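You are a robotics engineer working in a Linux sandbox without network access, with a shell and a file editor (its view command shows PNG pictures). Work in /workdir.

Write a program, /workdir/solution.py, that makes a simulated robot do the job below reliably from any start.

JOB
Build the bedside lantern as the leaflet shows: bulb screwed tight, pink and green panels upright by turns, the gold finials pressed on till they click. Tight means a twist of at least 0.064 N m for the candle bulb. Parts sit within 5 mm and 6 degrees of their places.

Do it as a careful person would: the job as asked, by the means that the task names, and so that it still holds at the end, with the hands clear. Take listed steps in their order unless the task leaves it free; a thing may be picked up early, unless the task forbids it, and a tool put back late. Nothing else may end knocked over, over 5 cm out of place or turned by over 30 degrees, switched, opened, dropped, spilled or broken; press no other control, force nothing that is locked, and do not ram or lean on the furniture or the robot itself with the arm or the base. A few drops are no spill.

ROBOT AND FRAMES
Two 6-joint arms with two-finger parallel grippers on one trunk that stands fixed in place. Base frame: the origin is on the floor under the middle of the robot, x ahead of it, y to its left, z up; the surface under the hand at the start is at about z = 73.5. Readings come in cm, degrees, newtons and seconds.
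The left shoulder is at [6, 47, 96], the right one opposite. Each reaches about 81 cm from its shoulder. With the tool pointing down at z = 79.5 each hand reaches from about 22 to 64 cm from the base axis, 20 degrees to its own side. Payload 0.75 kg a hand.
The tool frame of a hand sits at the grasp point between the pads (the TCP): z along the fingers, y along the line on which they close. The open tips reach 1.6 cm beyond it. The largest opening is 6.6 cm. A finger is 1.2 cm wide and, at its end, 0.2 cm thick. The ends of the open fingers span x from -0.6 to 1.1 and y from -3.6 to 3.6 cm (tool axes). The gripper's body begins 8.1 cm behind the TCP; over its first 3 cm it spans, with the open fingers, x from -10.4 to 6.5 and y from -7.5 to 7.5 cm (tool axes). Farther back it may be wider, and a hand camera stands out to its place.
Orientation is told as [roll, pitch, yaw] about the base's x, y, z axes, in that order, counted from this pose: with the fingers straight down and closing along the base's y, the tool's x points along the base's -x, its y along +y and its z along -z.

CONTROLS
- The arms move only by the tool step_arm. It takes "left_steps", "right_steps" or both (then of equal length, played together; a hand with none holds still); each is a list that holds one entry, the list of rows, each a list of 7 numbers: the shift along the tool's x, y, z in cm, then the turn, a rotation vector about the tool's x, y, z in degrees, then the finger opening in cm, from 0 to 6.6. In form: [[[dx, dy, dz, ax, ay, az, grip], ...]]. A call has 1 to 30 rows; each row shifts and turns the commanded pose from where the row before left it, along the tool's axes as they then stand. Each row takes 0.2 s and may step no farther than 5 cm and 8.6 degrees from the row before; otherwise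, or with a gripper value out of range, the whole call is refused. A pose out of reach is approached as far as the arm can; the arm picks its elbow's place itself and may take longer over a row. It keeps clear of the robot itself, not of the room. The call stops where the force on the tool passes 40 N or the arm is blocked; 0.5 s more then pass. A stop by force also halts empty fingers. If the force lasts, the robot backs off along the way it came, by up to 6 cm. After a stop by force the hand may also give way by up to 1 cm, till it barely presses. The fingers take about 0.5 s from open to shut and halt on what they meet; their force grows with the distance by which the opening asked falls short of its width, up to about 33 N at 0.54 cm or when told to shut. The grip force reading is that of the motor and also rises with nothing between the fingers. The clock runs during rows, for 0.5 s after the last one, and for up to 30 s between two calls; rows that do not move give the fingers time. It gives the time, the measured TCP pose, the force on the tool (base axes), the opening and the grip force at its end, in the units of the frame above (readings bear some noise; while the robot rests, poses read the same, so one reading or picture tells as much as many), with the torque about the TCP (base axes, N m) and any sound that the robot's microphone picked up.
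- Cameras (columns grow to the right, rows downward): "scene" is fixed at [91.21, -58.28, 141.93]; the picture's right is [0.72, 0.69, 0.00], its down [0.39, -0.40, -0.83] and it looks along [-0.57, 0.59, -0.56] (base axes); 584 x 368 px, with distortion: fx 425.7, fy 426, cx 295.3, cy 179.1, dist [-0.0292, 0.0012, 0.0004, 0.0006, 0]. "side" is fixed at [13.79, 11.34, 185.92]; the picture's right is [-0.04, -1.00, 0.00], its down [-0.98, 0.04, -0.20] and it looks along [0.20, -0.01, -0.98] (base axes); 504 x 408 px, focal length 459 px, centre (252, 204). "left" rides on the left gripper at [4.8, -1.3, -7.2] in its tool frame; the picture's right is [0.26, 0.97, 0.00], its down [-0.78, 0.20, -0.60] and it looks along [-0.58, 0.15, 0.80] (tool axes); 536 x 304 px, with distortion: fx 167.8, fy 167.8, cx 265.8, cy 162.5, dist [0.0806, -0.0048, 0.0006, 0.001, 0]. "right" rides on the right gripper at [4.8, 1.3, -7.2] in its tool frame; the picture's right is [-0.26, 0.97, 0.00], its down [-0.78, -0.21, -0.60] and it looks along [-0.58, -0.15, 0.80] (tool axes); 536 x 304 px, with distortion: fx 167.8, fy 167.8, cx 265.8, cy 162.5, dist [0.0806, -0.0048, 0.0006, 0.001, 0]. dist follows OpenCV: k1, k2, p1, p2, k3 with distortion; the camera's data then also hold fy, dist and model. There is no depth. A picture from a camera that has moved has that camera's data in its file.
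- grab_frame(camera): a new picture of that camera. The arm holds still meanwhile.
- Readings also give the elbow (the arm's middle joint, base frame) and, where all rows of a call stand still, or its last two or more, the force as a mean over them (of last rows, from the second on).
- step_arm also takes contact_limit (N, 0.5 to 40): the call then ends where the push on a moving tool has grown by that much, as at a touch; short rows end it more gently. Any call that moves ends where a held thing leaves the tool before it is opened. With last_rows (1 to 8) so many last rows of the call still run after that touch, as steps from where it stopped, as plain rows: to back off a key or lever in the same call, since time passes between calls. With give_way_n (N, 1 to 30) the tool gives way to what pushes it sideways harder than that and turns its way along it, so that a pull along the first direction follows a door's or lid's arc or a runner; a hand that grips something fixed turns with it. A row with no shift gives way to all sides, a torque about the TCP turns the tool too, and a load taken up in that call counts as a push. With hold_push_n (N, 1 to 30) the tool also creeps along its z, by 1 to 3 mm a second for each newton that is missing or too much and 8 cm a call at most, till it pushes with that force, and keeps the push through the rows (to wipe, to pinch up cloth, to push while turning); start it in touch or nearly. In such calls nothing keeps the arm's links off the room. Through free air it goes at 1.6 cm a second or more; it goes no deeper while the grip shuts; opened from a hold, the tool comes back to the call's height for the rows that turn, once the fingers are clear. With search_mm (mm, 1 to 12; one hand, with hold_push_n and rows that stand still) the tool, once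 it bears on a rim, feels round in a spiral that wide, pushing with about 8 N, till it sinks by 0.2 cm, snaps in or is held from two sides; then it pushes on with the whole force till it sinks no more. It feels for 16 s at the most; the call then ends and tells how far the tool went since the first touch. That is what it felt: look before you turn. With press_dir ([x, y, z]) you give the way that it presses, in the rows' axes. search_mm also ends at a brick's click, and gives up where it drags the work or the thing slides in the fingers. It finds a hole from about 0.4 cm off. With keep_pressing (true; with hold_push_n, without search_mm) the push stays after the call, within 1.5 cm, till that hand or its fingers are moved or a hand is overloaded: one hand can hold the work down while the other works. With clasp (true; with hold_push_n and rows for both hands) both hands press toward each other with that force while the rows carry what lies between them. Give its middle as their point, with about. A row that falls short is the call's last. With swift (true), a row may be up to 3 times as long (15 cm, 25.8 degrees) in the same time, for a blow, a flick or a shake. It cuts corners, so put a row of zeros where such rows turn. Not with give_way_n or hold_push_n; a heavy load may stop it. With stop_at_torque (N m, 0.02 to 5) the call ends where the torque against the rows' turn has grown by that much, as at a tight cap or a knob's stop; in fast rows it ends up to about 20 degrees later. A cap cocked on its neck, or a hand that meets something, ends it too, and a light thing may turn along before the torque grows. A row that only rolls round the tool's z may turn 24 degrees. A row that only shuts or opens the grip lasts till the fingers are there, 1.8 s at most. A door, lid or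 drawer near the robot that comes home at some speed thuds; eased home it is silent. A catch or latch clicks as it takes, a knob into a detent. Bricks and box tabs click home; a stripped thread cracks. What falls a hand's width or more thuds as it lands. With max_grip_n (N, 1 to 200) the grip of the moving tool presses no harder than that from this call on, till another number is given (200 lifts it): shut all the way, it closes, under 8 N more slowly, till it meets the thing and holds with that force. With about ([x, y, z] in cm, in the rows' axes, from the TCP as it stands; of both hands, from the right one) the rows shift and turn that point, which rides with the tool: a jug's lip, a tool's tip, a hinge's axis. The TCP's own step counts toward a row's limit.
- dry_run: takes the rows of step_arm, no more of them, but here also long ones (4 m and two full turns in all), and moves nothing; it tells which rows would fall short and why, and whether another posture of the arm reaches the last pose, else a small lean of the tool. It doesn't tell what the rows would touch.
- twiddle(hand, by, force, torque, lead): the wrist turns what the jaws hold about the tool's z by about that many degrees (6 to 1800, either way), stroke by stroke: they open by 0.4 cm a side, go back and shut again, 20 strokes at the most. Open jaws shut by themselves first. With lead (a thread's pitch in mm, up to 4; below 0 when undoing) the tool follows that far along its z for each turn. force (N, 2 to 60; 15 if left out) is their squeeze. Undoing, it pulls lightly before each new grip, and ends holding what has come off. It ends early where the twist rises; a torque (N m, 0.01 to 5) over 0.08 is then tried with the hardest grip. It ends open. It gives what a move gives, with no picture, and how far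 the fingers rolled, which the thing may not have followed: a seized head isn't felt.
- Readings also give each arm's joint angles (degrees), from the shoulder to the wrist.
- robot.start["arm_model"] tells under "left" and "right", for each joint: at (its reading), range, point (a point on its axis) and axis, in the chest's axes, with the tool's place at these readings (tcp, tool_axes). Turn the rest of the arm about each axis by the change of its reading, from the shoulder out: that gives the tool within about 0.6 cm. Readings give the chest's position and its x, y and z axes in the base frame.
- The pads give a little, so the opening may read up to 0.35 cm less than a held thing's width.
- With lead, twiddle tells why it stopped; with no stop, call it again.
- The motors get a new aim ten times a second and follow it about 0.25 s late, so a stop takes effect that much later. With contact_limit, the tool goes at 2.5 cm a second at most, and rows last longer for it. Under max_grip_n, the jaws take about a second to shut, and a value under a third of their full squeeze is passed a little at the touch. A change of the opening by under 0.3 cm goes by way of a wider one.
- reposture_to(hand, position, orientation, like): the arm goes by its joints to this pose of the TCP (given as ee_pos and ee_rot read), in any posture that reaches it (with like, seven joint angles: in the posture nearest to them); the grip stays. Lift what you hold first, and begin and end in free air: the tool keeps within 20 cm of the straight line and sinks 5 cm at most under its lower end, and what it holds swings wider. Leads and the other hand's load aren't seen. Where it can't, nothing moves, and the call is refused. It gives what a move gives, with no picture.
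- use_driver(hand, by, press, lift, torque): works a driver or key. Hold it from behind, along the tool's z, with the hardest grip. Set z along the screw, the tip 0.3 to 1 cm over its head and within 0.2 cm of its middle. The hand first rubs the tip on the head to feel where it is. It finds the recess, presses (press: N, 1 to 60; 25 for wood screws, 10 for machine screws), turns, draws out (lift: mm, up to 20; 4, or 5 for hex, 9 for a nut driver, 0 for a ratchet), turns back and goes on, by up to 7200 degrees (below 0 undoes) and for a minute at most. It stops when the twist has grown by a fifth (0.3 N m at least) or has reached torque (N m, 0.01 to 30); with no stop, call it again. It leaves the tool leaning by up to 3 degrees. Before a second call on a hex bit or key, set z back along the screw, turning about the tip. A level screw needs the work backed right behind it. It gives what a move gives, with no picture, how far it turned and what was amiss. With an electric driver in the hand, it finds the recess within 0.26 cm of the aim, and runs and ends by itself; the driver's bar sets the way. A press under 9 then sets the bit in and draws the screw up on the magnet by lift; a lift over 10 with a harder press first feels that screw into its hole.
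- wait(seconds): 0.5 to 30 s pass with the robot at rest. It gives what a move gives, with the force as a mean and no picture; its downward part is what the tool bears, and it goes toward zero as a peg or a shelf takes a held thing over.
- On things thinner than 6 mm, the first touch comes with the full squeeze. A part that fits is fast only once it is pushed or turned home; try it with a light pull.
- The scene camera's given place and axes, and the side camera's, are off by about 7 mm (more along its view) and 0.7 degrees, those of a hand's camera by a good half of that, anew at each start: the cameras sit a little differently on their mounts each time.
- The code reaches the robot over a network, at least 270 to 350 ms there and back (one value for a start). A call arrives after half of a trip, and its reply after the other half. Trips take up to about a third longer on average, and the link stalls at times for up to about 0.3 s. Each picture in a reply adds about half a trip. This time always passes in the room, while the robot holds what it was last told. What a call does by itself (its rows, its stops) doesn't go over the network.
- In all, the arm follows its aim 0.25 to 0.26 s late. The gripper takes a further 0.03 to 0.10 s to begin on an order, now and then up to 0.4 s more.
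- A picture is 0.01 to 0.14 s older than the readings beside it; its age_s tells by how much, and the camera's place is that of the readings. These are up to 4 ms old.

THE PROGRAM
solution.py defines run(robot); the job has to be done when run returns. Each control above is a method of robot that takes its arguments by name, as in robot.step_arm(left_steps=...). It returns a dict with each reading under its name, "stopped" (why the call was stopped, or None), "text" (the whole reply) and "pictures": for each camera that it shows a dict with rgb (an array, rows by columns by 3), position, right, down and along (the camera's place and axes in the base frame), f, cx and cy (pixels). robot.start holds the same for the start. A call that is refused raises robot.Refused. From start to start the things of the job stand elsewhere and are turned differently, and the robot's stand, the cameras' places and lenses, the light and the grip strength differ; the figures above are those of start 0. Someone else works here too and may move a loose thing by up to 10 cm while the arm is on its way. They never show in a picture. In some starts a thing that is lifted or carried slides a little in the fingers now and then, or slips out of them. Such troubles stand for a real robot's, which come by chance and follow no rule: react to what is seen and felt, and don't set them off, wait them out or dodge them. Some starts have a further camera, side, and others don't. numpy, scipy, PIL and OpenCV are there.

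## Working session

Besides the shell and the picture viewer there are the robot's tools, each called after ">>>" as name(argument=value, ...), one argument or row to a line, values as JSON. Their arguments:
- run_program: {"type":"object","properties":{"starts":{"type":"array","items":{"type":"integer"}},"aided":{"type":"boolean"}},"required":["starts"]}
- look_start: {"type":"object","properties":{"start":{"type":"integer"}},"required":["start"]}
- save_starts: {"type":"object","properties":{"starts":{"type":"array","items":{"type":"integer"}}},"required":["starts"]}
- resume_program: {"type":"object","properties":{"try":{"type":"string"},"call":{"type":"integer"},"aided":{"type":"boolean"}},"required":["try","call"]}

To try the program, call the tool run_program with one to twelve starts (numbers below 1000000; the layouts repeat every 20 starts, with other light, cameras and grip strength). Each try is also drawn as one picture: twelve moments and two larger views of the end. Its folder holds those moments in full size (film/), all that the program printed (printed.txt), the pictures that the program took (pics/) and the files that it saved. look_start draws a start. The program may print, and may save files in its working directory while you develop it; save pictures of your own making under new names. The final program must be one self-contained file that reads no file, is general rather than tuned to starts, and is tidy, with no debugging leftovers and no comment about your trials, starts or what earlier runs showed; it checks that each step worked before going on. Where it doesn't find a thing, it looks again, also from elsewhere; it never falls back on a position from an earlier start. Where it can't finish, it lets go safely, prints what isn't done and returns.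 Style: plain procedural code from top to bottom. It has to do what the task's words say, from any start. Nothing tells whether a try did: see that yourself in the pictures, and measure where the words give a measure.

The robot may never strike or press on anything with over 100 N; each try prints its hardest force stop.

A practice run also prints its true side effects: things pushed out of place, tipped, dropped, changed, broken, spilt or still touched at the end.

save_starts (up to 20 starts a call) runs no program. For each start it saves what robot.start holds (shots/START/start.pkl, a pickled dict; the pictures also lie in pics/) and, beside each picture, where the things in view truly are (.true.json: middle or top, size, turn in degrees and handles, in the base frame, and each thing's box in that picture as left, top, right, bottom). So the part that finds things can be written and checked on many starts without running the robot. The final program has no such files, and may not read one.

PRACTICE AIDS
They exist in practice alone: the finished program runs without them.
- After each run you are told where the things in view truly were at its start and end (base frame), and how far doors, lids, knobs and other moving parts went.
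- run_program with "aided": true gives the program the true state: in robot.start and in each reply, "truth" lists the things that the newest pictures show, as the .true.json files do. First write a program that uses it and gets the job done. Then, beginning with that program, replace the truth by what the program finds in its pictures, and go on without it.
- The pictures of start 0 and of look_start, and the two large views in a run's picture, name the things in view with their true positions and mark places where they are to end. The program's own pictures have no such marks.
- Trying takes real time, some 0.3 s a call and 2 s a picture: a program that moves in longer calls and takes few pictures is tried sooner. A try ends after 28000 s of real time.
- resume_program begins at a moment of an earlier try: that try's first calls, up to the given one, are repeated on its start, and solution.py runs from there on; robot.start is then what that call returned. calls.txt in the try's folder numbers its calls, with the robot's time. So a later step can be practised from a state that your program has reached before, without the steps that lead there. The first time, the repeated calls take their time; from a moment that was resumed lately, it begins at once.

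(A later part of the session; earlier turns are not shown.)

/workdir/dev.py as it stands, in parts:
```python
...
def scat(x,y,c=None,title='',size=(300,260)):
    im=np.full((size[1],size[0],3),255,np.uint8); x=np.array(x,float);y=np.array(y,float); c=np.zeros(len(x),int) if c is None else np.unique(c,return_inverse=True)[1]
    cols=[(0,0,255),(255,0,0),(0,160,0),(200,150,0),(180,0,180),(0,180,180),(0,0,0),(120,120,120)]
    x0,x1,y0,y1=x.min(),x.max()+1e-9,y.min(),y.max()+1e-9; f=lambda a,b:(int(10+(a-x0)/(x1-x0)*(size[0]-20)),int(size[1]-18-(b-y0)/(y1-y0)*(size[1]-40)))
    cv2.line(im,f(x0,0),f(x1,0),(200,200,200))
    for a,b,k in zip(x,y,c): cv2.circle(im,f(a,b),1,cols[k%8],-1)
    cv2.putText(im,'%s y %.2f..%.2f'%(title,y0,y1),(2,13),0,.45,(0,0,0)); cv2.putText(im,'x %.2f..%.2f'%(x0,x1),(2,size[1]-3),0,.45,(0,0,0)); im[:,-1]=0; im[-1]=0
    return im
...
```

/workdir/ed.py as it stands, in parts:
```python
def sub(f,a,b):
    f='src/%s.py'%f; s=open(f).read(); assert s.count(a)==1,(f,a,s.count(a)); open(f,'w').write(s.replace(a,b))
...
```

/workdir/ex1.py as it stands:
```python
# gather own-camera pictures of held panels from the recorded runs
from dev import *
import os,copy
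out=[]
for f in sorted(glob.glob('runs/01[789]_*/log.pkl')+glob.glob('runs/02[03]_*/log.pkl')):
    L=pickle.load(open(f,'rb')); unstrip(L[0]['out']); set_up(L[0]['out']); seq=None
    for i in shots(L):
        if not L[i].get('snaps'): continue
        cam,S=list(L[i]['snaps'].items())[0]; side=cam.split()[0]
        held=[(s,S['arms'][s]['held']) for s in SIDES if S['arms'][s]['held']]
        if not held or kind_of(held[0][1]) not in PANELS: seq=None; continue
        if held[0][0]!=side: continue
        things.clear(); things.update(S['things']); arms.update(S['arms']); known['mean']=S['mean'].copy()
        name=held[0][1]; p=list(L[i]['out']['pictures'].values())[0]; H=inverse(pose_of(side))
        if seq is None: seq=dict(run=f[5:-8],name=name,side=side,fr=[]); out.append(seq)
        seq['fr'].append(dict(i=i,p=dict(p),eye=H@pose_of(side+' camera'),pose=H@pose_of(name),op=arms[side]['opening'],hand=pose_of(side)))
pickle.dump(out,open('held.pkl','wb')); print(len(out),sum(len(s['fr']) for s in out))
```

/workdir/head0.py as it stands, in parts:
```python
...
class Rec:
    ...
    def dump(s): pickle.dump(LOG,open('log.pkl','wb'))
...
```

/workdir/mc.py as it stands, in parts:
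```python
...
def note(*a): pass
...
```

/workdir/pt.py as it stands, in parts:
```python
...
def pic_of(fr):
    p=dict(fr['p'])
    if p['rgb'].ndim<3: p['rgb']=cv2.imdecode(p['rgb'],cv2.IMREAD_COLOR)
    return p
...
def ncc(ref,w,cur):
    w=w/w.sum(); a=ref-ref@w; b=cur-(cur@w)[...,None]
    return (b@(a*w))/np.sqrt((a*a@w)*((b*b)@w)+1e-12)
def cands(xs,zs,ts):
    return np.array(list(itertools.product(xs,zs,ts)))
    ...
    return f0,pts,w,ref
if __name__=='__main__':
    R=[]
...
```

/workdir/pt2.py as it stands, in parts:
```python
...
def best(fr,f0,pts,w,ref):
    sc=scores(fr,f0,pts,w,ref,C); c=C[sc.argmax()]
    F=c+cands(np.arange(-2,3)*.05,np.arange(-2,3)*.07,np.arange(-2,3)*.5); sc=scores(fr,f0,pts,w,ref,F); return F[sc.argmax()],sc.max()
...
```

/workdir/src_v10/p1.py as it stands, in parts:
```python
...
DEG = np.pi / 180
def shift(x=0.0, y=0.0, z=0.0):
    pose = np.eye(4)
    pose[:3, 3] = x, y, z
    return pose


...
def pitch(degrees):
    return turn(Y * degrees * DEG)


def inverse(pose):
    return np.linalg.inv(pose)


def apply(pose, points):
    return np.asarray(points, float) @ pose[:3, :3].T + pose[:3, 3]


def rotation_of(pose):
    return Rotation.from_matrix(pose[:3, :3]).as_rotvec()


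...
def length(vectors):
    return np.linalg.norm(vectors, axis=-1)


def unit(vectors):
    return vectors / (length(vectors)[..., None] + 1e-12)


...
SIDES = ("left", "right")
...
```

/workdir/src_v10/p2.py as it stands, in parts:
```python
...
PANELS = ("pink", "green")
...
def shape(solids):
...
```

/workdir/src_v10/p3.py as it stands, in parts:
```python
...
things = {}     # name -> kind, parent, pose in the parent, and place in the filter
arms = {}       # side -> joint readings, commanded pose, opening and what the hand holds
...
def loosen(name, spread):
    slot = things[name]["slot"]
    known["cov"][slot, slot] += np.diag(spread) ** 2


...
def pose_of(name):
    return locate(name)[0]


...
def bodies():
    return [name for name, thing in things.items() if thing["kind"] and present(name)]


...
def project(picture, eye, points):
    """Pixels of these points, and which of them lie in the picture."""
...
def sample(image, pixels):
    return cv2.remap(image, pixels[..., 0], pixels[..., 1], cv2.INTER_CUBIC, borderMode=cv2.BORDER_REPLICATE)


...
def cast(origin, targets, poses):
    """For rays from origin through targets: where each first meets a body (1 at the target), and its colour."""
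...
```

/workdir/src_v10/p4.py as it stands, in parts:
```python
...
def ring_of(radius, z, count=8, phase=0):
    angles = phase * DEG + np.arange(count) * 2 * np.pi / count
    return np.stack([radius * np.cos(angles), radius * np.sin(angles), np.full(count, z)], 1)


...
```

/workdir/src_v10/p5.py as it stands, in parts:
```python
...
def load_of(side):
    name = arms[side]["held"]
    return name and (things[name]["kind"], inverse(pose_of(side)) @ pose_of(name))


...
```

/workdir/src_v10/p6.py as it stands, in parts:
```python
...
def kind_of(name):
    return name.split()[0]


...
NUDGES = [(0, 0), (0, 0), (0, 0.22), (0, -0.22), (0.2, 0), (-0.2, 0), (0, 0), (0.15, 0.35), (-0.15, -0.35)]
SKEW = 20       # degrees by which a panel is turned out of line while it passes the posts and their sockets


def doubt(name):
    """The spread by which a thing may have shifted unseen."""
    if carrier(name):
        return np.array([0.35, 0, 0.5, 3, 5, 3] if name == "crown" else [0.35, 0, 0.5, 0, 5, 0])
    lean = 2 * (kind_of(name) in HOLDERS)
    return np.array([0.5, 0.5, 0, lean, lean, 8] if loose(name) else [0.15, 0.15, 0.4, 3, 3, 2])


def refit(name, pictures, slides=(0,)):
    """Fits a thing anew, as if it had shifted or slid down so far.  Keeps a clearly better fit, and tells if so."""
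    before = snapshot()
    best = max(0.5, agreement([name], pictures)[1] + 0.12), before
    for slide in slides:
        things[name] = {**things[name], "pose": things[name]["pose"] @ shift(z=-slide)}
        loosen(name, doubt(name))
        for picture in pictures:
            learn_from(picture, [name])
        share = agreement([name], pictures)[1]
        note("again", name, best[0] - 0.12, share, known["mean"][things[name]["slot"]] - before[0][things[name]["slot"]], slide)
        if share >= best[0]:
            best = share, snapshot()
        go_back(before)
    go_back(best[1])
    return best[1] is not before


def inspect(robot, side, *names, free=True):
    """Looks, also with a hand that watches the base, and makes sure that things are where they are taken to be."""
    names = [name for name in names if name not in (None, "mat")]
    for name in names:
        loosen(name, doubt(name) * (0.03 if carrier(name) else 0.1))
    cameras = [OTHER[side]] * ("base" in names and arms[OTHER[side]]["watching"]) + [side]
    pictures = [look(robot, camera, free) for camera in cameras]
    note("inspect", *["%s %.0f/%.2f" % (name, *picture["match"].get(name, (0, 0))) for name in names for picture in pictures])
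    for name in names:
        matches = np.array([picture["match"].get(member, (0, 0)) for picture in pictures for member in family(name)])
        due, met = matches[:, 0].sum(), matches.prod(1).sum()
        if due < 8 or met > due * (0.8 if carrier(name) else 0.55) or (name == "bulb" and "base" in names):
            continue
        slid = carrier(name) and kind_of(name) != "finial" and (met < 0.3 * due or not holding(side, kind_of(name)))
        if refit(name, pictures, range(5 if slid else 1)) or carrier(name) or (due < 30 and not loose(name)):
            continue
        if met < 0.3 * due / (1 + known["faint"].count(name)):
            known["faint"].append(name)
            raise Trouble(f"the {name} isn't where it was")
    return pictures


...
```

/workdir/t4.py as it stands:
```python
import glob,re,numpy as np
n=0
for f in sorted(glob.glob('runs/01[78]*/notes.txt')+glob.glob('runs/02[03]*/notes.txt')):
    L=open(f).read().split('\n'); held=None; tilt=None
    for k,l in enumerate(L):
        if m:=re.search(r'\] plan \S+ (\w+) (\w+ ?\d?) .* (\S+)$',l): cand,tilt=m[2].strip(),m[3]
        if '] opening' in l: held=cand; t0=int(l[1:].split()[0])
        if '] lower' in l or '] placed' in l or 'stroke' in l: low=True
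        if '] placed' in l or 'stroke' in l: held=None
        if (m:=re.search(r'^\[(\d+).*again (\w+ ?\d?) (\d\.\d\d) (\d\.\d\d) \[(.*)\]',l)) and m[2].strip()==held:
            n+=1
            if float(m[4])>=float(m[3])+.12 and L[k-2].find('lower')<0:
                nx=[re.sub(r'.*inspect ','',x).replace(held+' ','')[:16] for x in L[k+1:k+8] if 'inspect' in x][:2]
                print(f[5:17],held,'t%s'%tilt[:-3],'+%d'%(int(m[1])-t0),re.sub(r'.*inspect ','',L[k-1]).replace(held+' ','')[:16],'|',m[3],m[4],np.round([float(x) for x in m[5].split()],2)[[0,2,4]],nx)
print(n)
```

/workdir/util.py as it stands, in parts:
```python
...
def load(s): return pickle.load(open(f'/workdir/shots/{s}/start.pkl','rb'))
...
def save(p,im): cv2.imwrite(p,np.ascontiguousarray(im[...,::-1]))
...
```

View /workdir/v/a.png

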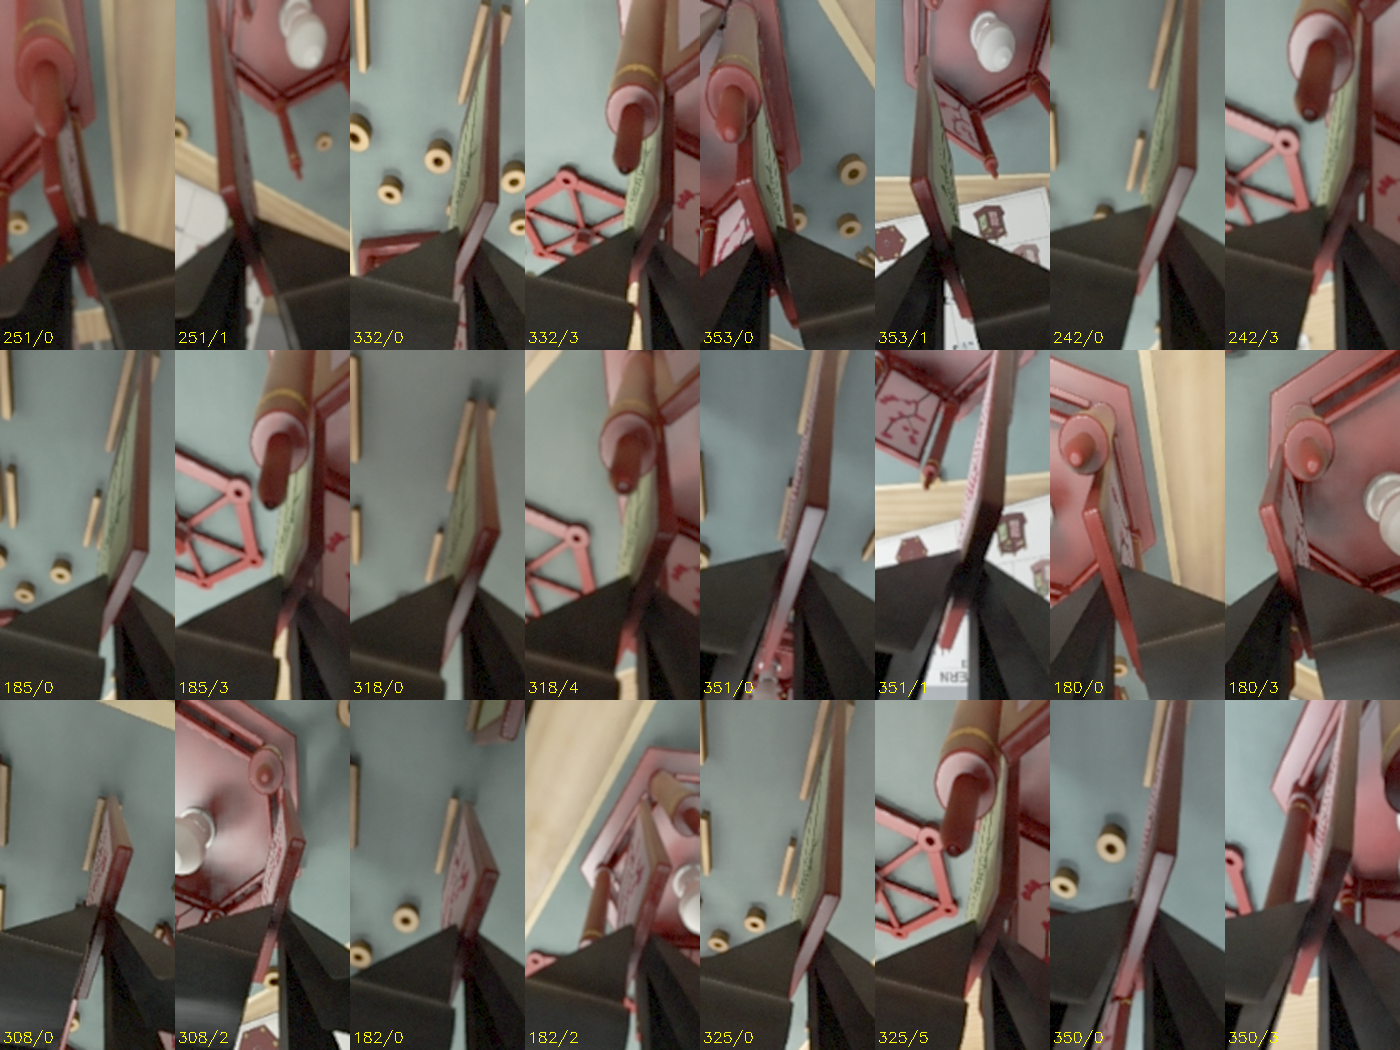

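```bash
cd /workdir && python - <<'E'
s=open('ex1.py').read()
s=s.replace("hand=pose_of(side)))","hand=pose_of(side),others={n:(things[n]['kind'],H@pose_of(n)) for n in bodies() if n!=name and things[n]['kind'] in('post','pink','green','finger-','finger+') and length((H@pose_of(n))[:3,3])<25}))")
s=s.replace("pickle.dump(out","""import t2
for a,b in((325,625),):
    seq=None
    for i in sorted(t2.S):
        side=t2.S[i][0]; name=t2.S[i][4][side]['held']
        if not any(t2.S[i][4][k]['held'] for k in SIDES): seq=None
        if not name or kind_of(name) not in PANELS or i>470: continue
        p=t2.go(i); H=inverse(pose_of(side)); p={k:v for k,v in p.items() if k!='chroma'}
        if seq is None: seq=dict(run='024_start194',name=name,side=side,fr=[]); out.append(seq)
        seq['fr'].append(dict(i=i,p=p,eye=H@pose_of(side+' camera'),pose=H@pose_of(name),op=arms[side]['opening'],hand=pose_of(side),others={n:(things[n]['kind'],H@pose_of(n)) for n in bodies() if n!=name and things[n]['kind'] in('post','pink','green','finger-','finger+') and length((H@pose_of(n))[:3,3])<25}))
pickle.dump(out""")
open('ex1.py','w').write(s)
E
python ex1.py; cat > pt4.py <<'E'
from pt import *
G=np.array([[x,0,z] for x in np.arange(-2.2,2.21,.2) for z in np.arange(4,12.7,.2)])
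def hidden(fr,W):
    for n,(k,T) in fr['others'].items(): things[n]={**things.get(n,{}),'kind':k}
    poses={n:T for n,(k,T) in fr['others'].items()}
    return np.any([cast(fr['eye'][:3,3],W+d,poses)[0]<1 for d in ([0,.15,0],[0,-.15,0],[.3,0,0],[-.3,0,0])],0)
def det(p,a,b):
    g=np.log(p['rgb'][...,1].astype(np.float32)+12)
    return cv2.GaussianBlur(g,(0,0),a)-cv2.GaussianBlur(g,(0,0),b)
def setup(s):
    f0=s['fr'][0]; o=apply(inverse(f0['pose']),f0['eye'][:3,3]); pts=G+[0,.21*np.sign(o[1]),0]; W=apply(f0['pose'],pts)
    for fr in s['fr']:
        fr['p2']=pic_of(fr); fr['vis']=~hidden(fr,apply(fr['pose'],pts))&project(fr['p2'],fr['eye'],apply(fr['pose'],pts))[1]
    return f0,pts,length(pts-o)**-3.0
def drop(s):
    for fr in s['fr']: del fr['p2']
SL=np.arange(-.6,1.61,.1)
VAR={'a':(0.8,2.5,None),'b':(0.6,1.5,None),'c':(0.7,0,7),'d':(0.7,0,11),'e':(1.0,0,9)}
def patch(p,eye,W,v):
    a,b,k=v
    if b: return sample(det(p,a,b),project(p,eye,W)[0])
    g=cv2.GaussianBlur(np.log(p['rgb'][...,1].astype(np.float32)+12),(0,0),a)
    x=sample(g,project(p,eye,W)[0]).reshape(len(W),23,-1)
    from scipy.ndimage import uniform_filter1d
    return (x-uniform_filter1d(x,k,axis=2,mode='nearest')).reshape(len(W),-1)
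if __name__=='__main__':
    R={v:[] for v in VAR}; ID=[]
    for n,s in enumerate(Q):
        f0,pts,w=setup(s); W=np.array([apply(f0['pose'],pts-Z*d) for d in SL])
        for k,fr in enumerate(s['fr'][1:]):
            ww=w*fr['vis']*f0['vis']; ID.append((n,k+1,(ww>0).sum(),ww.sum()*1e3))
            for v in VAR:
                ref=patch(f0['p2'],f0['eye'],W[6:7],VAR[v])[0]
                R[v].append(ncc(ref,ww+1e-12,patch(fr['p2'],f0['eye'],W,VAR[v])))
        drop(s)
    ID=np.array(ID); R={v:np.array(r) for v,r in R.items()}; pickle.dump((ID,R),open('R4.pkl','wb'))
    print(np.percentile(ID[:,2],[0,5,25,50,100]))
    for v,r in R.items():
        print(v,np.percentile(r.max(1),[1,5,25,50]),np.bincount(r.argmax(1),minlength=len(SL)))
E
time python pt4.py
```

```text
384 1605
[222. 573. 694. 718. 900.]
a [0.1  0.37 0.62 0.75] [  3   5   4  10  19 150 462 332 109  22  14  13  15   4   7   9   9   7  10  11   2   2   2]
b [0.3  0.46 0.65 0.77] [  1   4   4   3  24 255 313 377 157  17   2  20   9   2   6   8   3   2   3   2   1   5   3]
c [0.41 0.53 0.71 0.8 ] [  0   0   6  11  34 231 494 269 127  17   9   9   3   4   3   1   1   0   2   0   0   0   0]
d [0.51 0.67 0.8  0.86] [  0   2   5  11  26 226 560 324  39   3   7   4   4   2   3   1   0   2   1   1   0   0   0]
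e [0.52 0.71 0.83 0.88] [  0   0   3   4  12 187 725 242  21   1   8   4   4   4   1   1   1   3   0   0   0   0   0]
real	0m20.421s
user	0m20.287s
sys	0m0.168s
```

```bash
cd /workdir && cat > pt5.py <<'E'
from pt4 import *
ID,R=pickle.load(open('R4.pkl','rb')); r=R['e']; best=r.max(1); sl=SL[r.argmax(1)]; gain=best-r[:,6]
col=[kind_of(Q[int(n)]['name']) for n in ID[:,0]]
save('v/a.png',np.hstack([scat(sl+np.random.uniform(-.03,.03,len(sl)),gain,col,'gain vs slide',(500,400)),scat(best,gain,col,'gain vs best',(500,400))]))
last=None
for j in np.flatnonzero((gain>.12)|(best<.55)):
    n,k=ID[j,:2].astype(int); s=Q[n]
    if n!=last: print(); print(s['run'][1:3]+'/'+s['run'][9:],s['name'],s['side'][0],n,end=': ')
    last=n; print('%d:%.1f(%.2f>%.2f)'%(k,sl[j],r[j,6],best[j]),end=' ')
E
python pt5.py
```

```text
17/85 pink 2 l 23: 1:0.6(0.42>0.86) 2:0.6(0.44>0.85) 3:0.6(0.45>0.87) 4:0.7(0.45>0.83) 5:0.6(0.44>0.86) 6:0.7(0.46>0.82) 
17/85 green 2 l 25: 1:0.1(0.50>0.54) 
17/99 green 3 l 82: 1:0.5(0.71>0.88) 2:0.5(0.67>0.85) 3:0.5(0.65>0.86) 
19/123 pink 2 r 180: 2:0.5(0.33>0.77) 3:0.4(0.40>0.66) 
19/123 pink 3 l 182: 1:0.4(0.57>0.79) 2:0.4(0.56>0.80) 3:0.4(0.54>0.78) 
20/134 pink 3 r 231: 5:0.1(0.43>0.48) 6:0.4(0.27>0.38) 7:-0.1(0.24>0.25) 8:-0.0(0.32>0.32) 
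20/143 green 1 l 281: 3:0.8(0.44>0.59) 
23/161 pink 1 l 308: 1:0.9(0.67>0.86) 2:1.1(0.37>0.83) 3:1.1(0.35>0.82) 4:1.1(0.33>0.60) 
23/164 pink 2 l 320: 1:0.4(0.64>0.84) 2:0.4(0.61>0.82) 3:0.4(0.61>0.83) 
23/167 pink 3 r 342: 2:0.7(0.04>0.58) 3:0.7(0.15>0.53) 
24/194 pink 1 r 383: 4:-0.1(0.50>0.52) 5:-0.1(0.69>0.84) 6:-0.3(0.01>0.38) 7:-0.2(0.45>0.47) 8:-0.4(0.16>0.49) 9:-0.4(0.15>0.53) 10:-0.4(0.17>0.51) 11:-0.1(0.28>0.47) 12:-0.1(0.43>0.46) 13:1.0(-0.19>0.50) 14:-0.1(0.45>0.61) 15:-0.1(0.48>0.63) 16:-0.1(0.23>0.51) 17:-0.1(0.52>0.72) 
```

View /workdir/v/a.png

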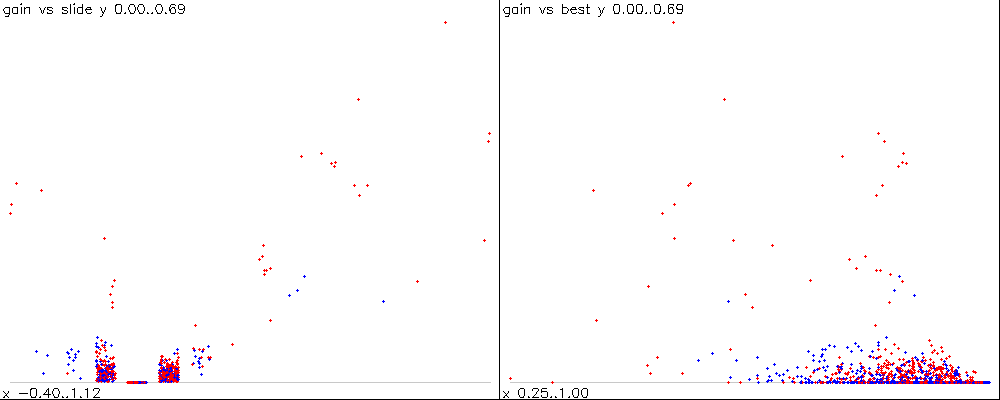

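```bash
cd /workdir && cat > pt6.py <<'E'
from pt import *
from scipy.ndimage import uniform_filter
import pt4
VAR={'z9':(2.2,12.7,1.0,(1,9)),'b9':(2.2,12.7,1.0,(9,9)),'rim':(2.6,13.3,1.0,(9,9)),'rimz':(2.6,13.3,1.0,(1,9))}
v=sys.argv[1]; hx,top,blur,win=VAR[v]
xs,zs=np.arange(-hx,hx+.01,.2),np.arange(5,top,.2); G=np.array([[x,0,z] for x in xs for z in zs])
def patch(fr,eye,W):
    x=sample(fr['g'],project(fr['p2'],eye,W)[0]).reshape(len(W),len(xs),-1)
    return (x-uniform_filter(x,(1,*win),mode='nearest')).reshape(len(W),-1)
def moved(P,C):
    P=(P-[0,0,.7]).astype(np.float32); C=C.astype(np.float32); t=C[:,2:]*np.float32(DEG); c,s=np.cos(t),np.sin(t)
    return np.stack([c*P[:,0]+s*P[:,2]+C[:,:1],0*c+P[:,1],-s*P[:,0]+c*P[:,2]+C[:,1:2]+.7],-1)
C0=cands(np.arange(-.6,.61,.2),np.arange(-.6,1.3,.2),np.arange(-12,12.1,2))
O=[]
for n,s in enumerate(Q):
    if n%3 and n not in(23,65,82,180,182,231,281,308,320,342,383,263,326,311,282,279): continue
    f0=s['fr'][0]; o=apply(inverse(f0['pose']),f0['eye'][:3,3]); pts=G+[0,.21*np.sign(o[1]),0]; P=apply(f0['pose'],pts)
    for fr in s['fr']:
        fr['p2']=pic_of(fr); fr['g']=cv2.GaussianBlur(np.log(fr['p2']['rgb'][...,1].astype(np.float32)+12),(0,0),blur)
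        fr['vis']=~pt4.hidden(fr,apply(fr['pose'],pts))&project(fr['p2'],fr['eye'],apply(fr['pose'],pts))[1]
    ref=patch(f0,f0['eye'],P[None])[0]
    for k,fr in enumerate(s['fr'][1:]):
        w=length(pts-o)**-3.0*fr['vis']*f0['vis']+1e-12; f=lambda C:ncc(ref,w,patch(fr,f0['eye'],moved(P,C)))
        c=C0[f(C0).argmax()]; F=c+cands(*[np.arange(-2,3)*d for d in(.06,.06,.6)]); sc=f(F); c=F[sc.argmax()]
        foot=(moved(f0['pose'][None,:3,3],c[None])[0,0]-f0['pose'][:3,3])@f0['pose'][:3,:3]
        D=fr['pose']@inverse(f0['pose']); km=np.r_[(apply(D,[0,0,.7])-[0,0,.7])[[0,2]],rotation_of(D)[1]/DEG]
        O.append((n,k+1,f(np.zeros((1,3)))[0],f(km[None])[0],sc.max(),foot[0],foot[2],c[2]))
    for fr in s['fr']: del fr['p2'],fr['g']
O=np.array(O); pickle.dump(O,open(f'O_{v}.pkl','wb'))
q=O[~np.isin(O[:,0],(23,65,82,180,182,231,281,308,320,342,383,263,326,311,282,279))]
print(v,'ncc0',np.percentile(q[:,2],[2,10,50]),'gain',np.percentile(q[:,4]-q[:,2],[50,90,98,100]),'foot x',np.percentile(abs(q[:,5]),[50,90,98]),'z',np.percentile(abs(q[:,6]),[50,90,98]))
E
time (for v in z9 b9; do OMP_NUM_THREADS=1 python pt6.py $v & done; wait; for v in rim rimz; do OMP_NUM_THREADS=1 python pt6.py $v & done; wait)
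python - <<'E'
import pickle,numpy as np
np.set_printoptions(precision=2,suppress=True,linewidth=200)
A=[pickle.load(open(f'/workdir/O_{v}.pkl','rb')) for v in('z9','b9','rim')]
for j,o in enumerate(A[0]):
    if (o[0] in(383,) and o[1]<14) or (o[0] in(65,231) and o[1]>1) or (o[0] in(281,263,326,308) and o[1]==3): print(int(o[0]),int(o[1]),*['| %.2f %.2f %.2f x%+.1f z%+.1f %+3.0f'%tuple(a[j,2:]) for a in A])
E
```

```text
z9 ncc0 [0.72 0.77 0.89] gain [0.02 0.06 0.14 0.2 ] foot x [0.14 0.39 0.95] z [0.06 0.22 0.55]
b9 ncc0 [0.78 0.82 0.92] gain [0.01 0.03 0.07 0.11] foot x [0.08 0.3  0.55] z [0.06 0.2  0.44]
rimz ncc0 [0.58 0.75 0.89] gain [0.02 0.08 0.19 0.43] foot x [0.14 0.41 1.24] z [0.06 0.3  0.6 ]
rim ncc0 [0.54 0.74 0.89] gain [0.01 0.06 0.16 0.26] foot x [0.11 0.34 0.63] z [0.06 0.28 0.56]
65 2 | 0.64 0.63 0.73 x+0.5 z+0.7  +1 | 0.78 0.78 0.78 x-0.1 z-0.3  +1 | 0.63 0.62 0.65 x-0.0 z-0.3  +1
65 3 | 0.66 0.47 0.72 x+0.5 z+0.7  +1 | 0.80 0.51 0.84 x-0.3 z-0.5  -1 | 0.63 0.57 0.68 x-0.6 z-1.1  -1
65 4 | 0.72 0.40 0.73 x-0.1 z-0.3  +0 | 0.82 0.27 0.85 x-0.2 z-0.5  +0 | 0.62 0.39 0.69 x+0.3 z+0.7  -2
231 2 | 0.74 0.71 0.77 x-0.0 z+0.1  -1 | 0.69 0.67 0.69 x-0.1 z+0.0  +1 | 0.79 0.76 0.80 x-0.1 z-0.1  +1
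231 3 | 0.73 0.68 0.73 x+0.0 z-0.1  +0 | 0.64 0.63 0.66 x+0.0 z-0.1  +1 | 0.73 0.71 0.75 x+0.0 z-0.2  +1
231 4 | 0.71 0.01 0.78 x-0.0 z+0.1  -1 | 0.61 0.05 0.63 x+0.1 z-0.1  +0 | 0.65 0.20 0.65 x-0.0 z+0.1  -1
231 5 | 0.46 0.10 0.62 x-0.5 z-0.1  +3 | 0.46 0.04 0.57 x-0.4 z-0.2  +3 | 0.52 0.10 0.57 x-0.3 z-0.0  +1
231 6 | 0.27 0.17 0.69 x-1.0 z+0.1  +5 | 0.39 -0.00 0.64 x-0.8 z+0.0  +4 | 0.48 0.17 0.69 x-0.9 z+0.1  +4
231 7 | 0.26 0.16 0.65 x-2.0 z+0.3  +7 | 0.07 -0.08 0.53 x-1.8 z-0.1  +9 | 0.30 0.12 0.57 x-1.7 z-0.0  +7
231 8 | 0.33 0.58 0.68 x-2.6 z+0.1 +12 | 0.05 0.61 0.68 x-2.5 z+0.1 +11 | 0.49 0.66 0.79 x-2.3 z+0.0 +11
263 3 | 0.80 0.47 0.87 x-0.4 z-0.3  -1 | 0.85 0.74 0.88 x-0.1 z-0.1  -1 | 0.77 0.63 0.86 x-0.3 z-0.5  -1
281 3 | 0.44 0.63 0.87 x-1.1 z-0.9  -1 | 0.58 0.60 0.83 x-1.4 z-0.9  -3 | 0.42 0.70 0.82 x-0.3 z-0.7  +1
308 3 | 0.35 0.73 0.86 x-0.2 z-1.1  -1 | 0.52 0.75 0.82 x-0.2 z-1.1  -1 | 0.52 0.72 0.79 x-0.1 z-1.2  +0
326 3 | 0.87 0.86 0.89 x-0.2 z-0.1  -1 | 0.90 0.91 0.93 x+0.1 z-0.3  +1 | 0.84 0.83 0.91 x-0.1 z-0.4  +0
383 1 | 0.81 0.81 0.83 x+0.1 z-0.1  +0 | 0.78 0.78 0.78 x-0.1 z-0.0  +1 | 0.84 0.84 0.84 x-0.0 z+0.0  +0
383 2 | 0.80 0.81 0.83 x-0.1 z+0.0  +1 | 0.79 0.80 0.80 x-0.0 z+0.1  +0 | 0.86 0.86 0.86 x-0.0 z+0.0  +0
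383 3 | 0.82 0.83 0.84 x+0.1 z-0.0  +0 | 0.82 0.82 0.83 x-0.1 z+0.0  +1 | 0.87 0.87 0.87 x-0.0 z+0.1  +0
383 4 | 0.51 0.15 0.55 x+0.0 z-0.1  +1 | 0.46 -0.05 0.49 x+0.1 z+0.1  -1 | 0.65 0.19 0.67 x+0.1 z+0.1  -1
383 5 | 0.69 0.08 0.88 x+0.3 z-0.0  -1 | 0.75 -0.01 0.84 x+0.3 z+0.1  -1 | 0.82 0.17 0.88 x+0.3 z-0.0  -1
383 6 | 0.01 0.12 0.59 x+0.7 z-0.2  -1 | -0.01 0.27 0.63 x+0.9 z-0.1  -3 | 0.25 0.30 0.67 x+0.9 z-0.0  -3
383 7 | 0.45 -0.17 0.63 x+1.1 z+0.4  -9 | 0.36 -0.32 0.48 x+0.3 z-0.4  +2 | 0.37 -0.26 0.50 x+0.3 z-0.4  +2
383 8 | 0.17 -0.17 0.73 x+1.1 z-0.1  -5 | 0.37 -0.43 0.77 x+1.0 z-0.1  -5 | 0.51 -0.31 0.77 x+0.9 z+0.0  -5
383 9 | 0.17 -0.15 0.72 x+1.1 z-0.1  -5 | 0.41 -0.42 0.78 x+1.1 z-0.0  -5 | 0.54 -0.30 0.80 x+0.9 z+0.0  -5
383 10 | 0.19 -0.11 0.72 x+1.1 z-0.2  -5 | 0.39 -0.41 0.79 x+1.0 z-0.2  -4 | 0.53 -0.28 0.79 x+0.9 z+0.0  -5
383 11 | 0.32 -0.14 0.72 x+0.6 z-0.0  -3 | 0.40 -0.34 0.74 x+0.8 z-0.2  -3 | 0.55 -0.22 0.78 x+0.6 z-0.0  -3
383 12 | 0.43 -0.17 0.60 x+0.6 z-0.1  -3 | 0.36 -0.38 0.51 x+0.7 z-0.3  -2 | 0.61 -0.17 0.66 x+0.4 z-0.1  -1
383 13 | -0.19 0.12 0.54 x+0.0 z-1.2  +1 | -0.23 -0.27 0.58 x-2.1 z-0.3  +9 | 0.19 -0.23 0.69 x-2.3 z-0.2 +11
real	1m7.325s
user	1m52.279s
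sys	0m16.731s
```

```bash
cd /workdir && python t4.py | grep -E "pink|green" | cut -c1-150
```

```text
017_start80/ green 3 t0 +23 8/0.18 33/0.34 b | 0.54 0.82 [ 0.01 -0.08  0.33] ['crown 0/0.00']
017_start95/ pink 3 t0 +2 35/0.74 | 0.72 0.84 [0.27 0.14 2.23] ['47/0.21 49/0.62 ', '37/0.30 48/0.67 ']
017_start95/ pink 3 t0 +7 47/0.21 49/0.62  | 0.41 0.53 [-0.36 -0.47 -0.11] ['37/0.30 48/0.67 ', '27/0.26 41/0.61 ']
017_start96/ green 3 t0 +9 25/0.57 50/0.81  | 0.70 0.85 [-0.01  0.59 -1.17] ['16/0.98 42/0.96 ']
017_start97/ green 2 t0 +9 68/0.14 38/0.34  | 0.24 0.52 [ 0.31 -0.22  8.82] ['54/0.25 43/0.90 ', '53/0.70 39/0.94 ']
017_start97/ green 2 t0 +12 54/0.25 43/0.90  | 0.53 0.82 [-0.23  0.02  8.1 ] ['53/0.70 39/0.94 ']
017_start97/ green 2 t10 +7 93/0.68 46/0.85  | 0.70 0.84 [ 0.24  0.54 -0.57] ['66/0.76 42/0.93 ', '58/0.75 39/0.94 ']
017_start98/ pink 2 t10 +24 27/0.37 23/0.66  | 0.46 0.60 [ 0.09 -0.07  3.59] ['pink 1 32/0.85', 'pink 1 53/0.84']
017_start98/ pink 2 t10 +2 51/0.61 | 0.57 0.74 [ 0.53 -0.22  1.39] ['49/0.29 71/0.71 ', '34/0.46 67/0.69 ']
017_start98/ pink 2 t10 +25 24/0.43 21/0.44  | 0.38 0.55 [ 0.11 -0.06  3.29] ['green 1 27/0.92']
018_start102 green 3 t0 +2 53/0.65 | 0.63 0.75 [-0.02 -0.17  1.28] ['64/0.85 53/0.86 ', '23/0.97 49/0.90 ']
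018_start110 green 3 t0 +24 9/0.12 38/0.11 b | 0.25 0.84 [ 0.03 -0.07  0.58] ['crown 69/0.99']
018_start112 pink 3 t0 +13 14/0.50 39/0.60  | 0.52 0.64 [-0.12 -0.07  1.22] ['25/0.64 5/0.70 b']
018_start118 pink 3 t10 +23 21/0.47 21/0.51  | 0.44 0.59 [ 0.11 -0.13  3.89] ['pink 1 32/0.72', 'pink 1 57/0.82']Traceback (most recent call last):
  File "/workdir/t4.py", line 14, in <module>
    print(f[5:17],held,'t%s'%tilt[:-3],'+%d'%(int(m[1])-t0),re.sub(r'.*inspect ','',L[k-1]).replace(held+' ','')[:16],'|',m[3],m[4],np.round([float(x) for x in m[5].split()],2)[[0,2,4]],nx)
                             ~~~~^^^^^
TypeError: 'NoneType' object is not subscriptable
```

```bash
cd /workdir && cat src/p1.py | sed -n 1,75p; cat ed.py fin.py mk.sh
```

```text
"""Builds the bedside lantern: bulb, posts, pink panels, green panels, crown, finials.

Lengths are in cm and poses are 4 x 4 matrices in the robot's base frame.  One Kalman filter
holds the poses of all things and the errors of the arms and cameras; every picture corrects it
by matching the outlines of solid models to the colour edges that it shows.
"""
import itertools
import re

import cv2
import numpy as np
from scipy.spatial import ConvexHull, KDTree
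from scipy.spatial.transform import Rotation

# ---------------------------------------------------------------- poses

X, Y, Z = np.eye(3)
DEG = np.pi / 180


def shift(x=0.0, y=0.0, z=0.0):
    pose = np.eye(4)
    pose[:3, 3] = x, y, z
    return pose


def turn(vector):
    """Pose that turns by a rotation vector given in radians."""
    pose = np.eye(4)
    pose[:3, :3] = cv2.Rodrigues(np.asarray(vector, float))[0]
    return pose


def spin(degrees):
    return turn(Z * degrees * DEG)


def pitch(degrees):
    return turn(Y * degrees * DEG)


def inverse(pose):
    return np.linalg.inv(pose)


def apply(pose, points):
    return np.asarray(points, float) @ pose[:3, :3].T + pose[:3, 3]


def rotation_of(pose):
    return Rotation.from_matrix(pose[:3, :3]).as_rotvec()


def heading(vector):
    return np.arctan2(vector[1], vector[0]) / DEG


def length(vectors):
    return np.linalg.norm(vectors, axis=-1)


def unit(vectors):
    return vectors / (length(vectors)[..., None] + 1e-12)


# ---------------------------------------------------------------- arms

SIDES = ("left", "right")
OTHER = {"left": "right", "right": "left"}
SIGN = {"left": -1, "right": 1}
SHOULDER = {"left": np.array([6.0, 47, 96]), "right": np.array([6.0, -47, 96])}
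LINKS = np.array([[0, 0, 0], [5.955, 0, 30], [0, 0, 30], [0, 0, 0], [0, 0, 0], [0, 0, 20]])
LINK_MASS = np.array([0, 0.8, 0.7, 0, 0, 0.9])
DOWN = np.diag([-1.0, 1, -1, 1])

def sub(f,a,b):
    f='src/%s.py'%f; s=open(f).read(); assert s.count(a)==1,(f,a,s.count(a)); open(f,'w').write(s.replace(a,b))
def between(f,a,b,new):
    f='src/%s.py'%f; s=open(f).read(); assert s.count(a)==1,(f,a,s.count(a)); i=s.index(a); j=s.index(b,i) if b else len(s); open(f,'w').write(s[:i]+new+s[j:])
import re,glob,ast
s="\n\n".join(open(f).read().strip("\n")+"\n" for f in sorted(glob.glob('src/p[0-9].py')))
s="".join(l for l in s.splitlines(True) if not re.match(r"\s*(note\(|checkpoint\(\))",l))
ast.parse(s); open('solution.py','w').write(s); print(len(s.splitlines()),'lines')
#!/bin/bash
# dev build: ./mk.sh [exp.py|-] [run start call]   (with run/start/call: embeds that checkpoint for resume_program)
cd /workdir; X=$1; [ "$X" = "-" ] && X=; cat src/p[0-9].py $X rec.py > solution.py
[ -n "$2" ] && python - >> solution.py <<P
import pickle,base64,glob
cp=pickle.load(open(glob.glob('runs/%03d_start$3*'%int('$2'))[0]+'/cp.pkl','rb'))
print('RESUME = (%d, %r)'%($4,base64.b64encode(cp[$4])))
P
python -c "import ast;ast.parse(open('solution.py').read())"
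```

```bash
cd /workdir && cat > pt7.py <<'E'
from pt import *
from scipy.ndimage import uniform_filter
import pt4
VAR={'b9':(2.2,12.7,1.0,(9,9),0),'b5':(2.2,12.7,0.8,(5,5),0),'top':(2.2,13.5,1.0,(9,9),0),'topz':(2.2,13.5,.8,(3,7),0),'img':(2.6,13.3,.8,None,2.5),'img2':(2.2,13.3,.7,None,1.6)}
SLIPS=np.array(list(itertools.product(np.arange(-.5,1.45,.1),np.arange(-14,14.1,1)))); zero=np.argmin(abs(SLIPS).sum(1))
for v in sys.argv[1:]:
  hx,top,blur,win,b2=VAR[v]
  xs,zs=np.arange(-hx,hx+.01,.2),np.arange(5,top,.2); G=np.array([[x,0,z] for x in xs for z in zs])
  def patch(fr,eye,W):
    x=sample(fr['g'],project(fr['p2'],eye,W)[0]).reshape(len(W),len(xs),-1)
    return (x-uniform_filter(x,(1,*win),mode='nearest') if win else x).reshape(len(W),-1)
  O=[]
  for n,s in enumerate(Q):
    f0=s['fr'][0]; o=apply(inverse(f0['pose']),f0['eye'][:3,3]); pts=G+[0,.21*np.sign(o[1]),0]; g=apply(inverse(f0['pose']),[0,0,.9])
    W=np.array([apply(f0['pose']@shift(*g)@pitch(t)@shift(*-g-Z*d),pts) for d,t in SLIPS])
    for fr in s['fr']:
        fr['p2']=pic_of(fr); l=np.log(fr['p2']['rgb'][...,1].astype(np.float32)+12); fr['g']=cv2.GaussianBlur(l,(0,0),blur)-(cv2.GaussianBlur(l,(0,0),b2) if b2 else 0)
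        fr['vis']=~pt4.hidden(fr,apply(fr['pose'],pts))&project(fr['p2'],fr['eye'],apply(fr['pose'],pts))[1]
    ref=patch(f0,f0['eye'],W[zero:zero+1])[0]; pix=project(f0['p2'],f0['eye'],W)[0]
    for k,fr in enumerate(s['fr'][1:]):
        w=length(pts-o)**-3.0*fr['vis']*f0['vis']+1e-12
        x=sample(fr['g'],pix).reshape(len(W),len(xs),-1); x=(x-uniform_filter(x,(1,*win),mode='nearest') if win else x).reshape(len(W),-1)
        O.append((n,k+1,ncc(ref,w,x).astype(np.float32)))
    for fr in s['fr']: del fr['p2'],fr['g']
  pickle.dump((SLIPS,O),open(f'P_{v}.pkl','wb'))
E
time (OMP_NUM_THREADS=1 python pt7.py b9 top img & OMP_NUM_THREADS=1 python pt7.py b5 topz img2; wait)
cat > pt8.py <<'E'
import pickle,numpy as np
np.set_printoptions(precision=2,suppress=True,linewidth=200)
SL={23:1,82:1,180:2,182:1,263:1,279:1,281:1,282:1,308:1,311:1,320:1,326:2,342:2}
def load(v):
    S,O=pickle.load(open(f'P_{v}.pkl','rb')); return S,np.array([o[:2] for o in O]),np.array([o[2] for o in O])
def rep(v,S,ID,R):
    zero=np.argmin(abs(S).sum(1)); R=R-.01*abs(S[:,1]); b=R.argmax(1); gain=R.max(1)-R[:,zero]
    q=~np.isin(ID[:,0],[*SL,231,383]); big=(abs(S[b,0])>.25)|(abs(S[b,1])>1.5)
    print(v,'top false',[(*ID[j].tolist(),round(float(gain[j]),2),*S[b[j]].round(1).tolist()) for j in np.argsort(-gain*q*big)[:5]])
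    print('   ',' '.join('%d:%.2f/%.1f/%d'%(n,gain[j],*S[b[j]]) for n,k in SL.items() for j in np.flatnonzero((ID==[n,max(k,2)]).all(1))))
if __name__=='__main__':
  for v in('b9','b5','top','topz','img','img2'): rep(v,*load(v))
E
python pt8.py
```

```text
b9 top false [(26, 5, 0.13, -0.0, -2.0), (26, 4, 0.12, 0.1, -2.0), (210, 5, 0.07, 0.2, 3.0), (332, 3, 0.06, -0.0, 3.0), (121, 3, 0.05, -0.0, 2.0)]
    23:0.18/0.6/0 82:0.06/0.4/0 180:0.15/0.4/0 182:0.14/0.5/0 263:0.01/0.1/0 279:0.02/0.1/-1 281:0.05/0.1/3 282:0.02/0.1/0 308:0.24/1.0/0 311:0.02/0.1/0 320:0.06/0.3/0 326:0.02/0.2/0 342:0.19/0.9/-1
b5 top false [(26, 4, 0.42, 0.1, -2.0), (26, 5, 0.39, -0.0, -2.0), (346, 3, 0.3, 0.1, -2.0), (346, 2, 0.27, 0.1, -2.0), (45, 3, 0.25, -0.1, -2.0)]
    23:0.50/0.7/0 82:0.24/0.5/0 180:0.41/0.5/0 182:0.27/0.5/0 263:0.04/0.1/1 279:0.14/0.1/-1 281:0.04/0.1/0 282:0.04/0.1/0 308:0.35/1.2/0 311:0.07/-0.0/-2 320:0.22/0.4/0 326:0.01/0.1/0 342:0.32/0.9/-1
top top false [(32, 3, 0.19, -0.3, -3.0), (351, 1, 0.17, -0.5, -6.0), (354, 1, 0.15, -0.3, -4.0), (32, 2, 0.15, -0.3, -2.0), (119, 1, 0.14, -0.1, -2.0)]
    23:0.19/0.4/-1 82:0.13/0.4/0 180:0.19/0.4/0 182:0.23/0.4/0 263:0.07/0.2/0 279:0.10/0.3/0 281:0.17/0.3/5 282:0.07/0.2/1 308:0.44/1.1/0 311:0.08/0.3/0 320:0.06/0.2/-1 326:0.09/0.2/0 342:0.25/0.6/0
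topz top false [(32, 3, 0.46, -0.3, -4.0), (32, 2, 0.41, -0.2, -4.0), (351, 1, 0.37, -0.5, -6.0), (262, 1, 0.31, -0.2, -3.0), (354, 1, 0.3, -0.2, -3.0)]
    23:0.56/0.4/-1 82:0.36/0.5/0 180:0.62/0.5/0 182:0.58/0.5/0 263:0.21/0.3/2 279:0.40/0.4/0 281:0.33/1.0/-3 282:0.18/0.1/4 308:0.84/1.2/0 311:0.22/0.4/0 320:0.33/0.3/-1 326:0.24/0.3/0 342:0.65/0.6/0
img top false [(65, 3, 0.56, -0.5, -14.0), (242, 3, 0.39, -0.3, -4.0), (108, 1, 0.31, 1.1, 0.0), (32, 3, 0.28, -0.4, 0.0), (201, 3, 0.28, -0.4, 0.0)]
    23:0.29/0.5/-1 82:0.19/0.5/0 180:0.16/0.4/1 182:0.40/0.5/0 263:0.40/0.9/-1 279:0.22/0.5/0 281:0.53/0.8/0 282:0.07/0.3/0 308:0.60/1.0/0 311:0.37/0.9/0 320:0.22/0.4/0 326:0.27/0.6/0 342:0.44/0.6/0
img2 top false [(65, 3, 0.51, -0.5, -14.0), (262, 1, 0.41, 1.1, 1.0), (192, 1, 0.39, 1.1, 1.0), (65, 2, 0.32, 1.4, 4.0), (65, 4, 0.3, 1.0, -8.0)]
    23:0.41/0.4/-1 82:0.29/0.5/0 180:0.36/0.5/0 182:0.50/0.5/0 263:0.50/0.9/-1 279:0.28/0.4/0 281:0.70/0.9/0 282:0.16/0.3/1 308:0.84/1.0/-1 311:0.42/0.7/1 320:0.34/0.4/-1 326:0.39/0.7/1 342:0.62/1.0/-1
real	1m41.907s
user	3m12.134s
sys	0m2.671s
```

```bash
cd /workdir && python - <<'E'
from ed import *
sub('p1','from scipy.spatial import ConvexHull','from scipy.ndimage import uniform_filter\nfrom scipy.spatial import ConvexHull')
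sub('p6','''SKEW = 20       # degrees by which a panel is turned out of line while it passes the posts and their sockets
''','''SKEW = 20       # degrees by which a panel is turned out of line while it passes the posts and their sockets
PAPER = np.array([[[x, 0, z] for z in np.linspace(5, 12.6, 39)] for x in np.linspace(-2.2, 2.2, 23)])
SLIPS = [(0, 0), *itertools.product(np.arange(-0.5, 1.4, 0.1), range(-14, 15))]    # cm down, degrees about the pads
''')
sub('p6','''def refit(name, pictures, slides=(0,)):
    """Fits a thing anew, as if it had shifted or slid down so far.  Keeps a clearly better fit, and tells if so."""
''','''def refit(name, pictures, slides=(0,), leeway=1.0):
    """Fits a thing anew, as if it had shifted or slid down so far.  Keeps a clearly better fit, and tells if so."""
''')
sub('p6','''        loosen(name, doubt(name))
        for picture in pictures:''','''        loosen(name, leeway * doubt(name))
        for picture in pictures:''')
sub('p6','''def inspect(robot, side, *names, free=True):''','''def paper_view(name, picture):
    """How a held panel stands before the hand's own camera, and how well that sees each point of its paper."""
    eye, pose = pose_of(picture["camera"] + " camera"), pose_of(name)
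    origin = apply(inverse(pose), eye[:3, 3])
    paper = PAPER.reshape(-1, 3) + 0.21 * Y * np.sign(origin[1])
    others = {other: pose_of(other) for other in bodies() if other != name}
    clear = [cast(eye[:3, 3], apply(pose, paper + aside), others)[0] > 1 for aside in ring_of(0.2, 0, 4)]
    weight = np.all(clear, 0) * project(picture, eye, apply(pose, paper))[1] / length(paper - origin) ** 3
    shade = cv2.GaussianBlur(np.log(picture["rgb"][..., 1] + np.float32(12)), (0, 0), 1)
    return {"pose": inverse(eye) @ pose, "paper": paper, "weight": weight, "shade": shade}


def follow_print(name, picture):
    """Tells by the print on a held panel whether it has slid or swung between the pads, and takes that in."""
    side, now = picture["camera"], paper_view(name, picture)
    before = arms[side].setdefault("print", now)
    weight = before["weight"] * (now["weight"] > 0) + 1e-12
    pads = apply(inverse(load_of(side)[1]), 0.9 * Z)
    slips = [shift(*pads) @ pitch(swing) @ shift(*-pads - slide * Z) for slide, swing in SLIPS]
    pixels = project(picture, np.eye(4), np.array([apply(before["pose"] @ slip, before["paper"]) for slip in slips]))[0]
    prints = np.vstack([sample(before["shade"], pixels[:1]), sample(now["shade"], pixels)]).reshape(-1, *PAPER.shape[:2])
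    prints = (prints - uniform_filter(prints, (1, 9, 9), mode="nearest")).reshape(len(prints), -1)
    prints = unit((prints - np.average(prints, 1, weight)[:, None]) * np.sqrt(weight))
    scores = prints[1:] @ prints[0] - 0.01 * abs(np.array(SLIPS)[:, 1])
    note("print", name, scores[0], scores.max(), np.array(SLIPS[np.argmax(scores)]))
    if scores.max() > max(0.45, scores[0] + 0.15):
        things[name] = {**things[name], "pose": things[name]["pose"] @ slips[np.argmax(scores)]}
        loosen(name, 0.15 * doubt(name))
        arms[side]["print"] = paper_view(name, picture)


def inspect(robot, side, *names, free=True):''')
E
grep -n "slid = " -B6 -A10 src/p6.py
```

```text
206-    note("inspect", *["%s %.0f/%.2f" % (name, *picture["match"].get(name, (0, 0))) for name in names for picture in pictures])
207-    for name in names:
208-        matches = np.array([picture["match"].get(member, (0, 0)) for picture in pictures for member in family(name)])
209-        due, met = matches[:, 0].sum(), matches.prod(1).sum()
210-        if due < 8 or met > due * (0.8 if carrier(name) else 0.55) or (name == "bulb" and "base" in names):
211-            continue
212:        slid = carrier(name) and kind_of(name) != "finial" and (met < 0.3 * due or not holding(side, kind_of(name)))
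213-        if refit(name, pictures, range(5 if slid else 1)) or carrier(name) or (due < 30 and not loose(name)):
214-            continue
215-        if met < 0.3 * due / (1 + known["faint"].count(name)):
216-            known["faint"].append(name)
217-            raise Trouble(f"the {name} isn't where it was")
218-    return pictures
219-
220-
221-def reach_for(robot, side, name, grasp):
222-    """Brings the open hand round a part, from above and in stages, looking at each."""
```

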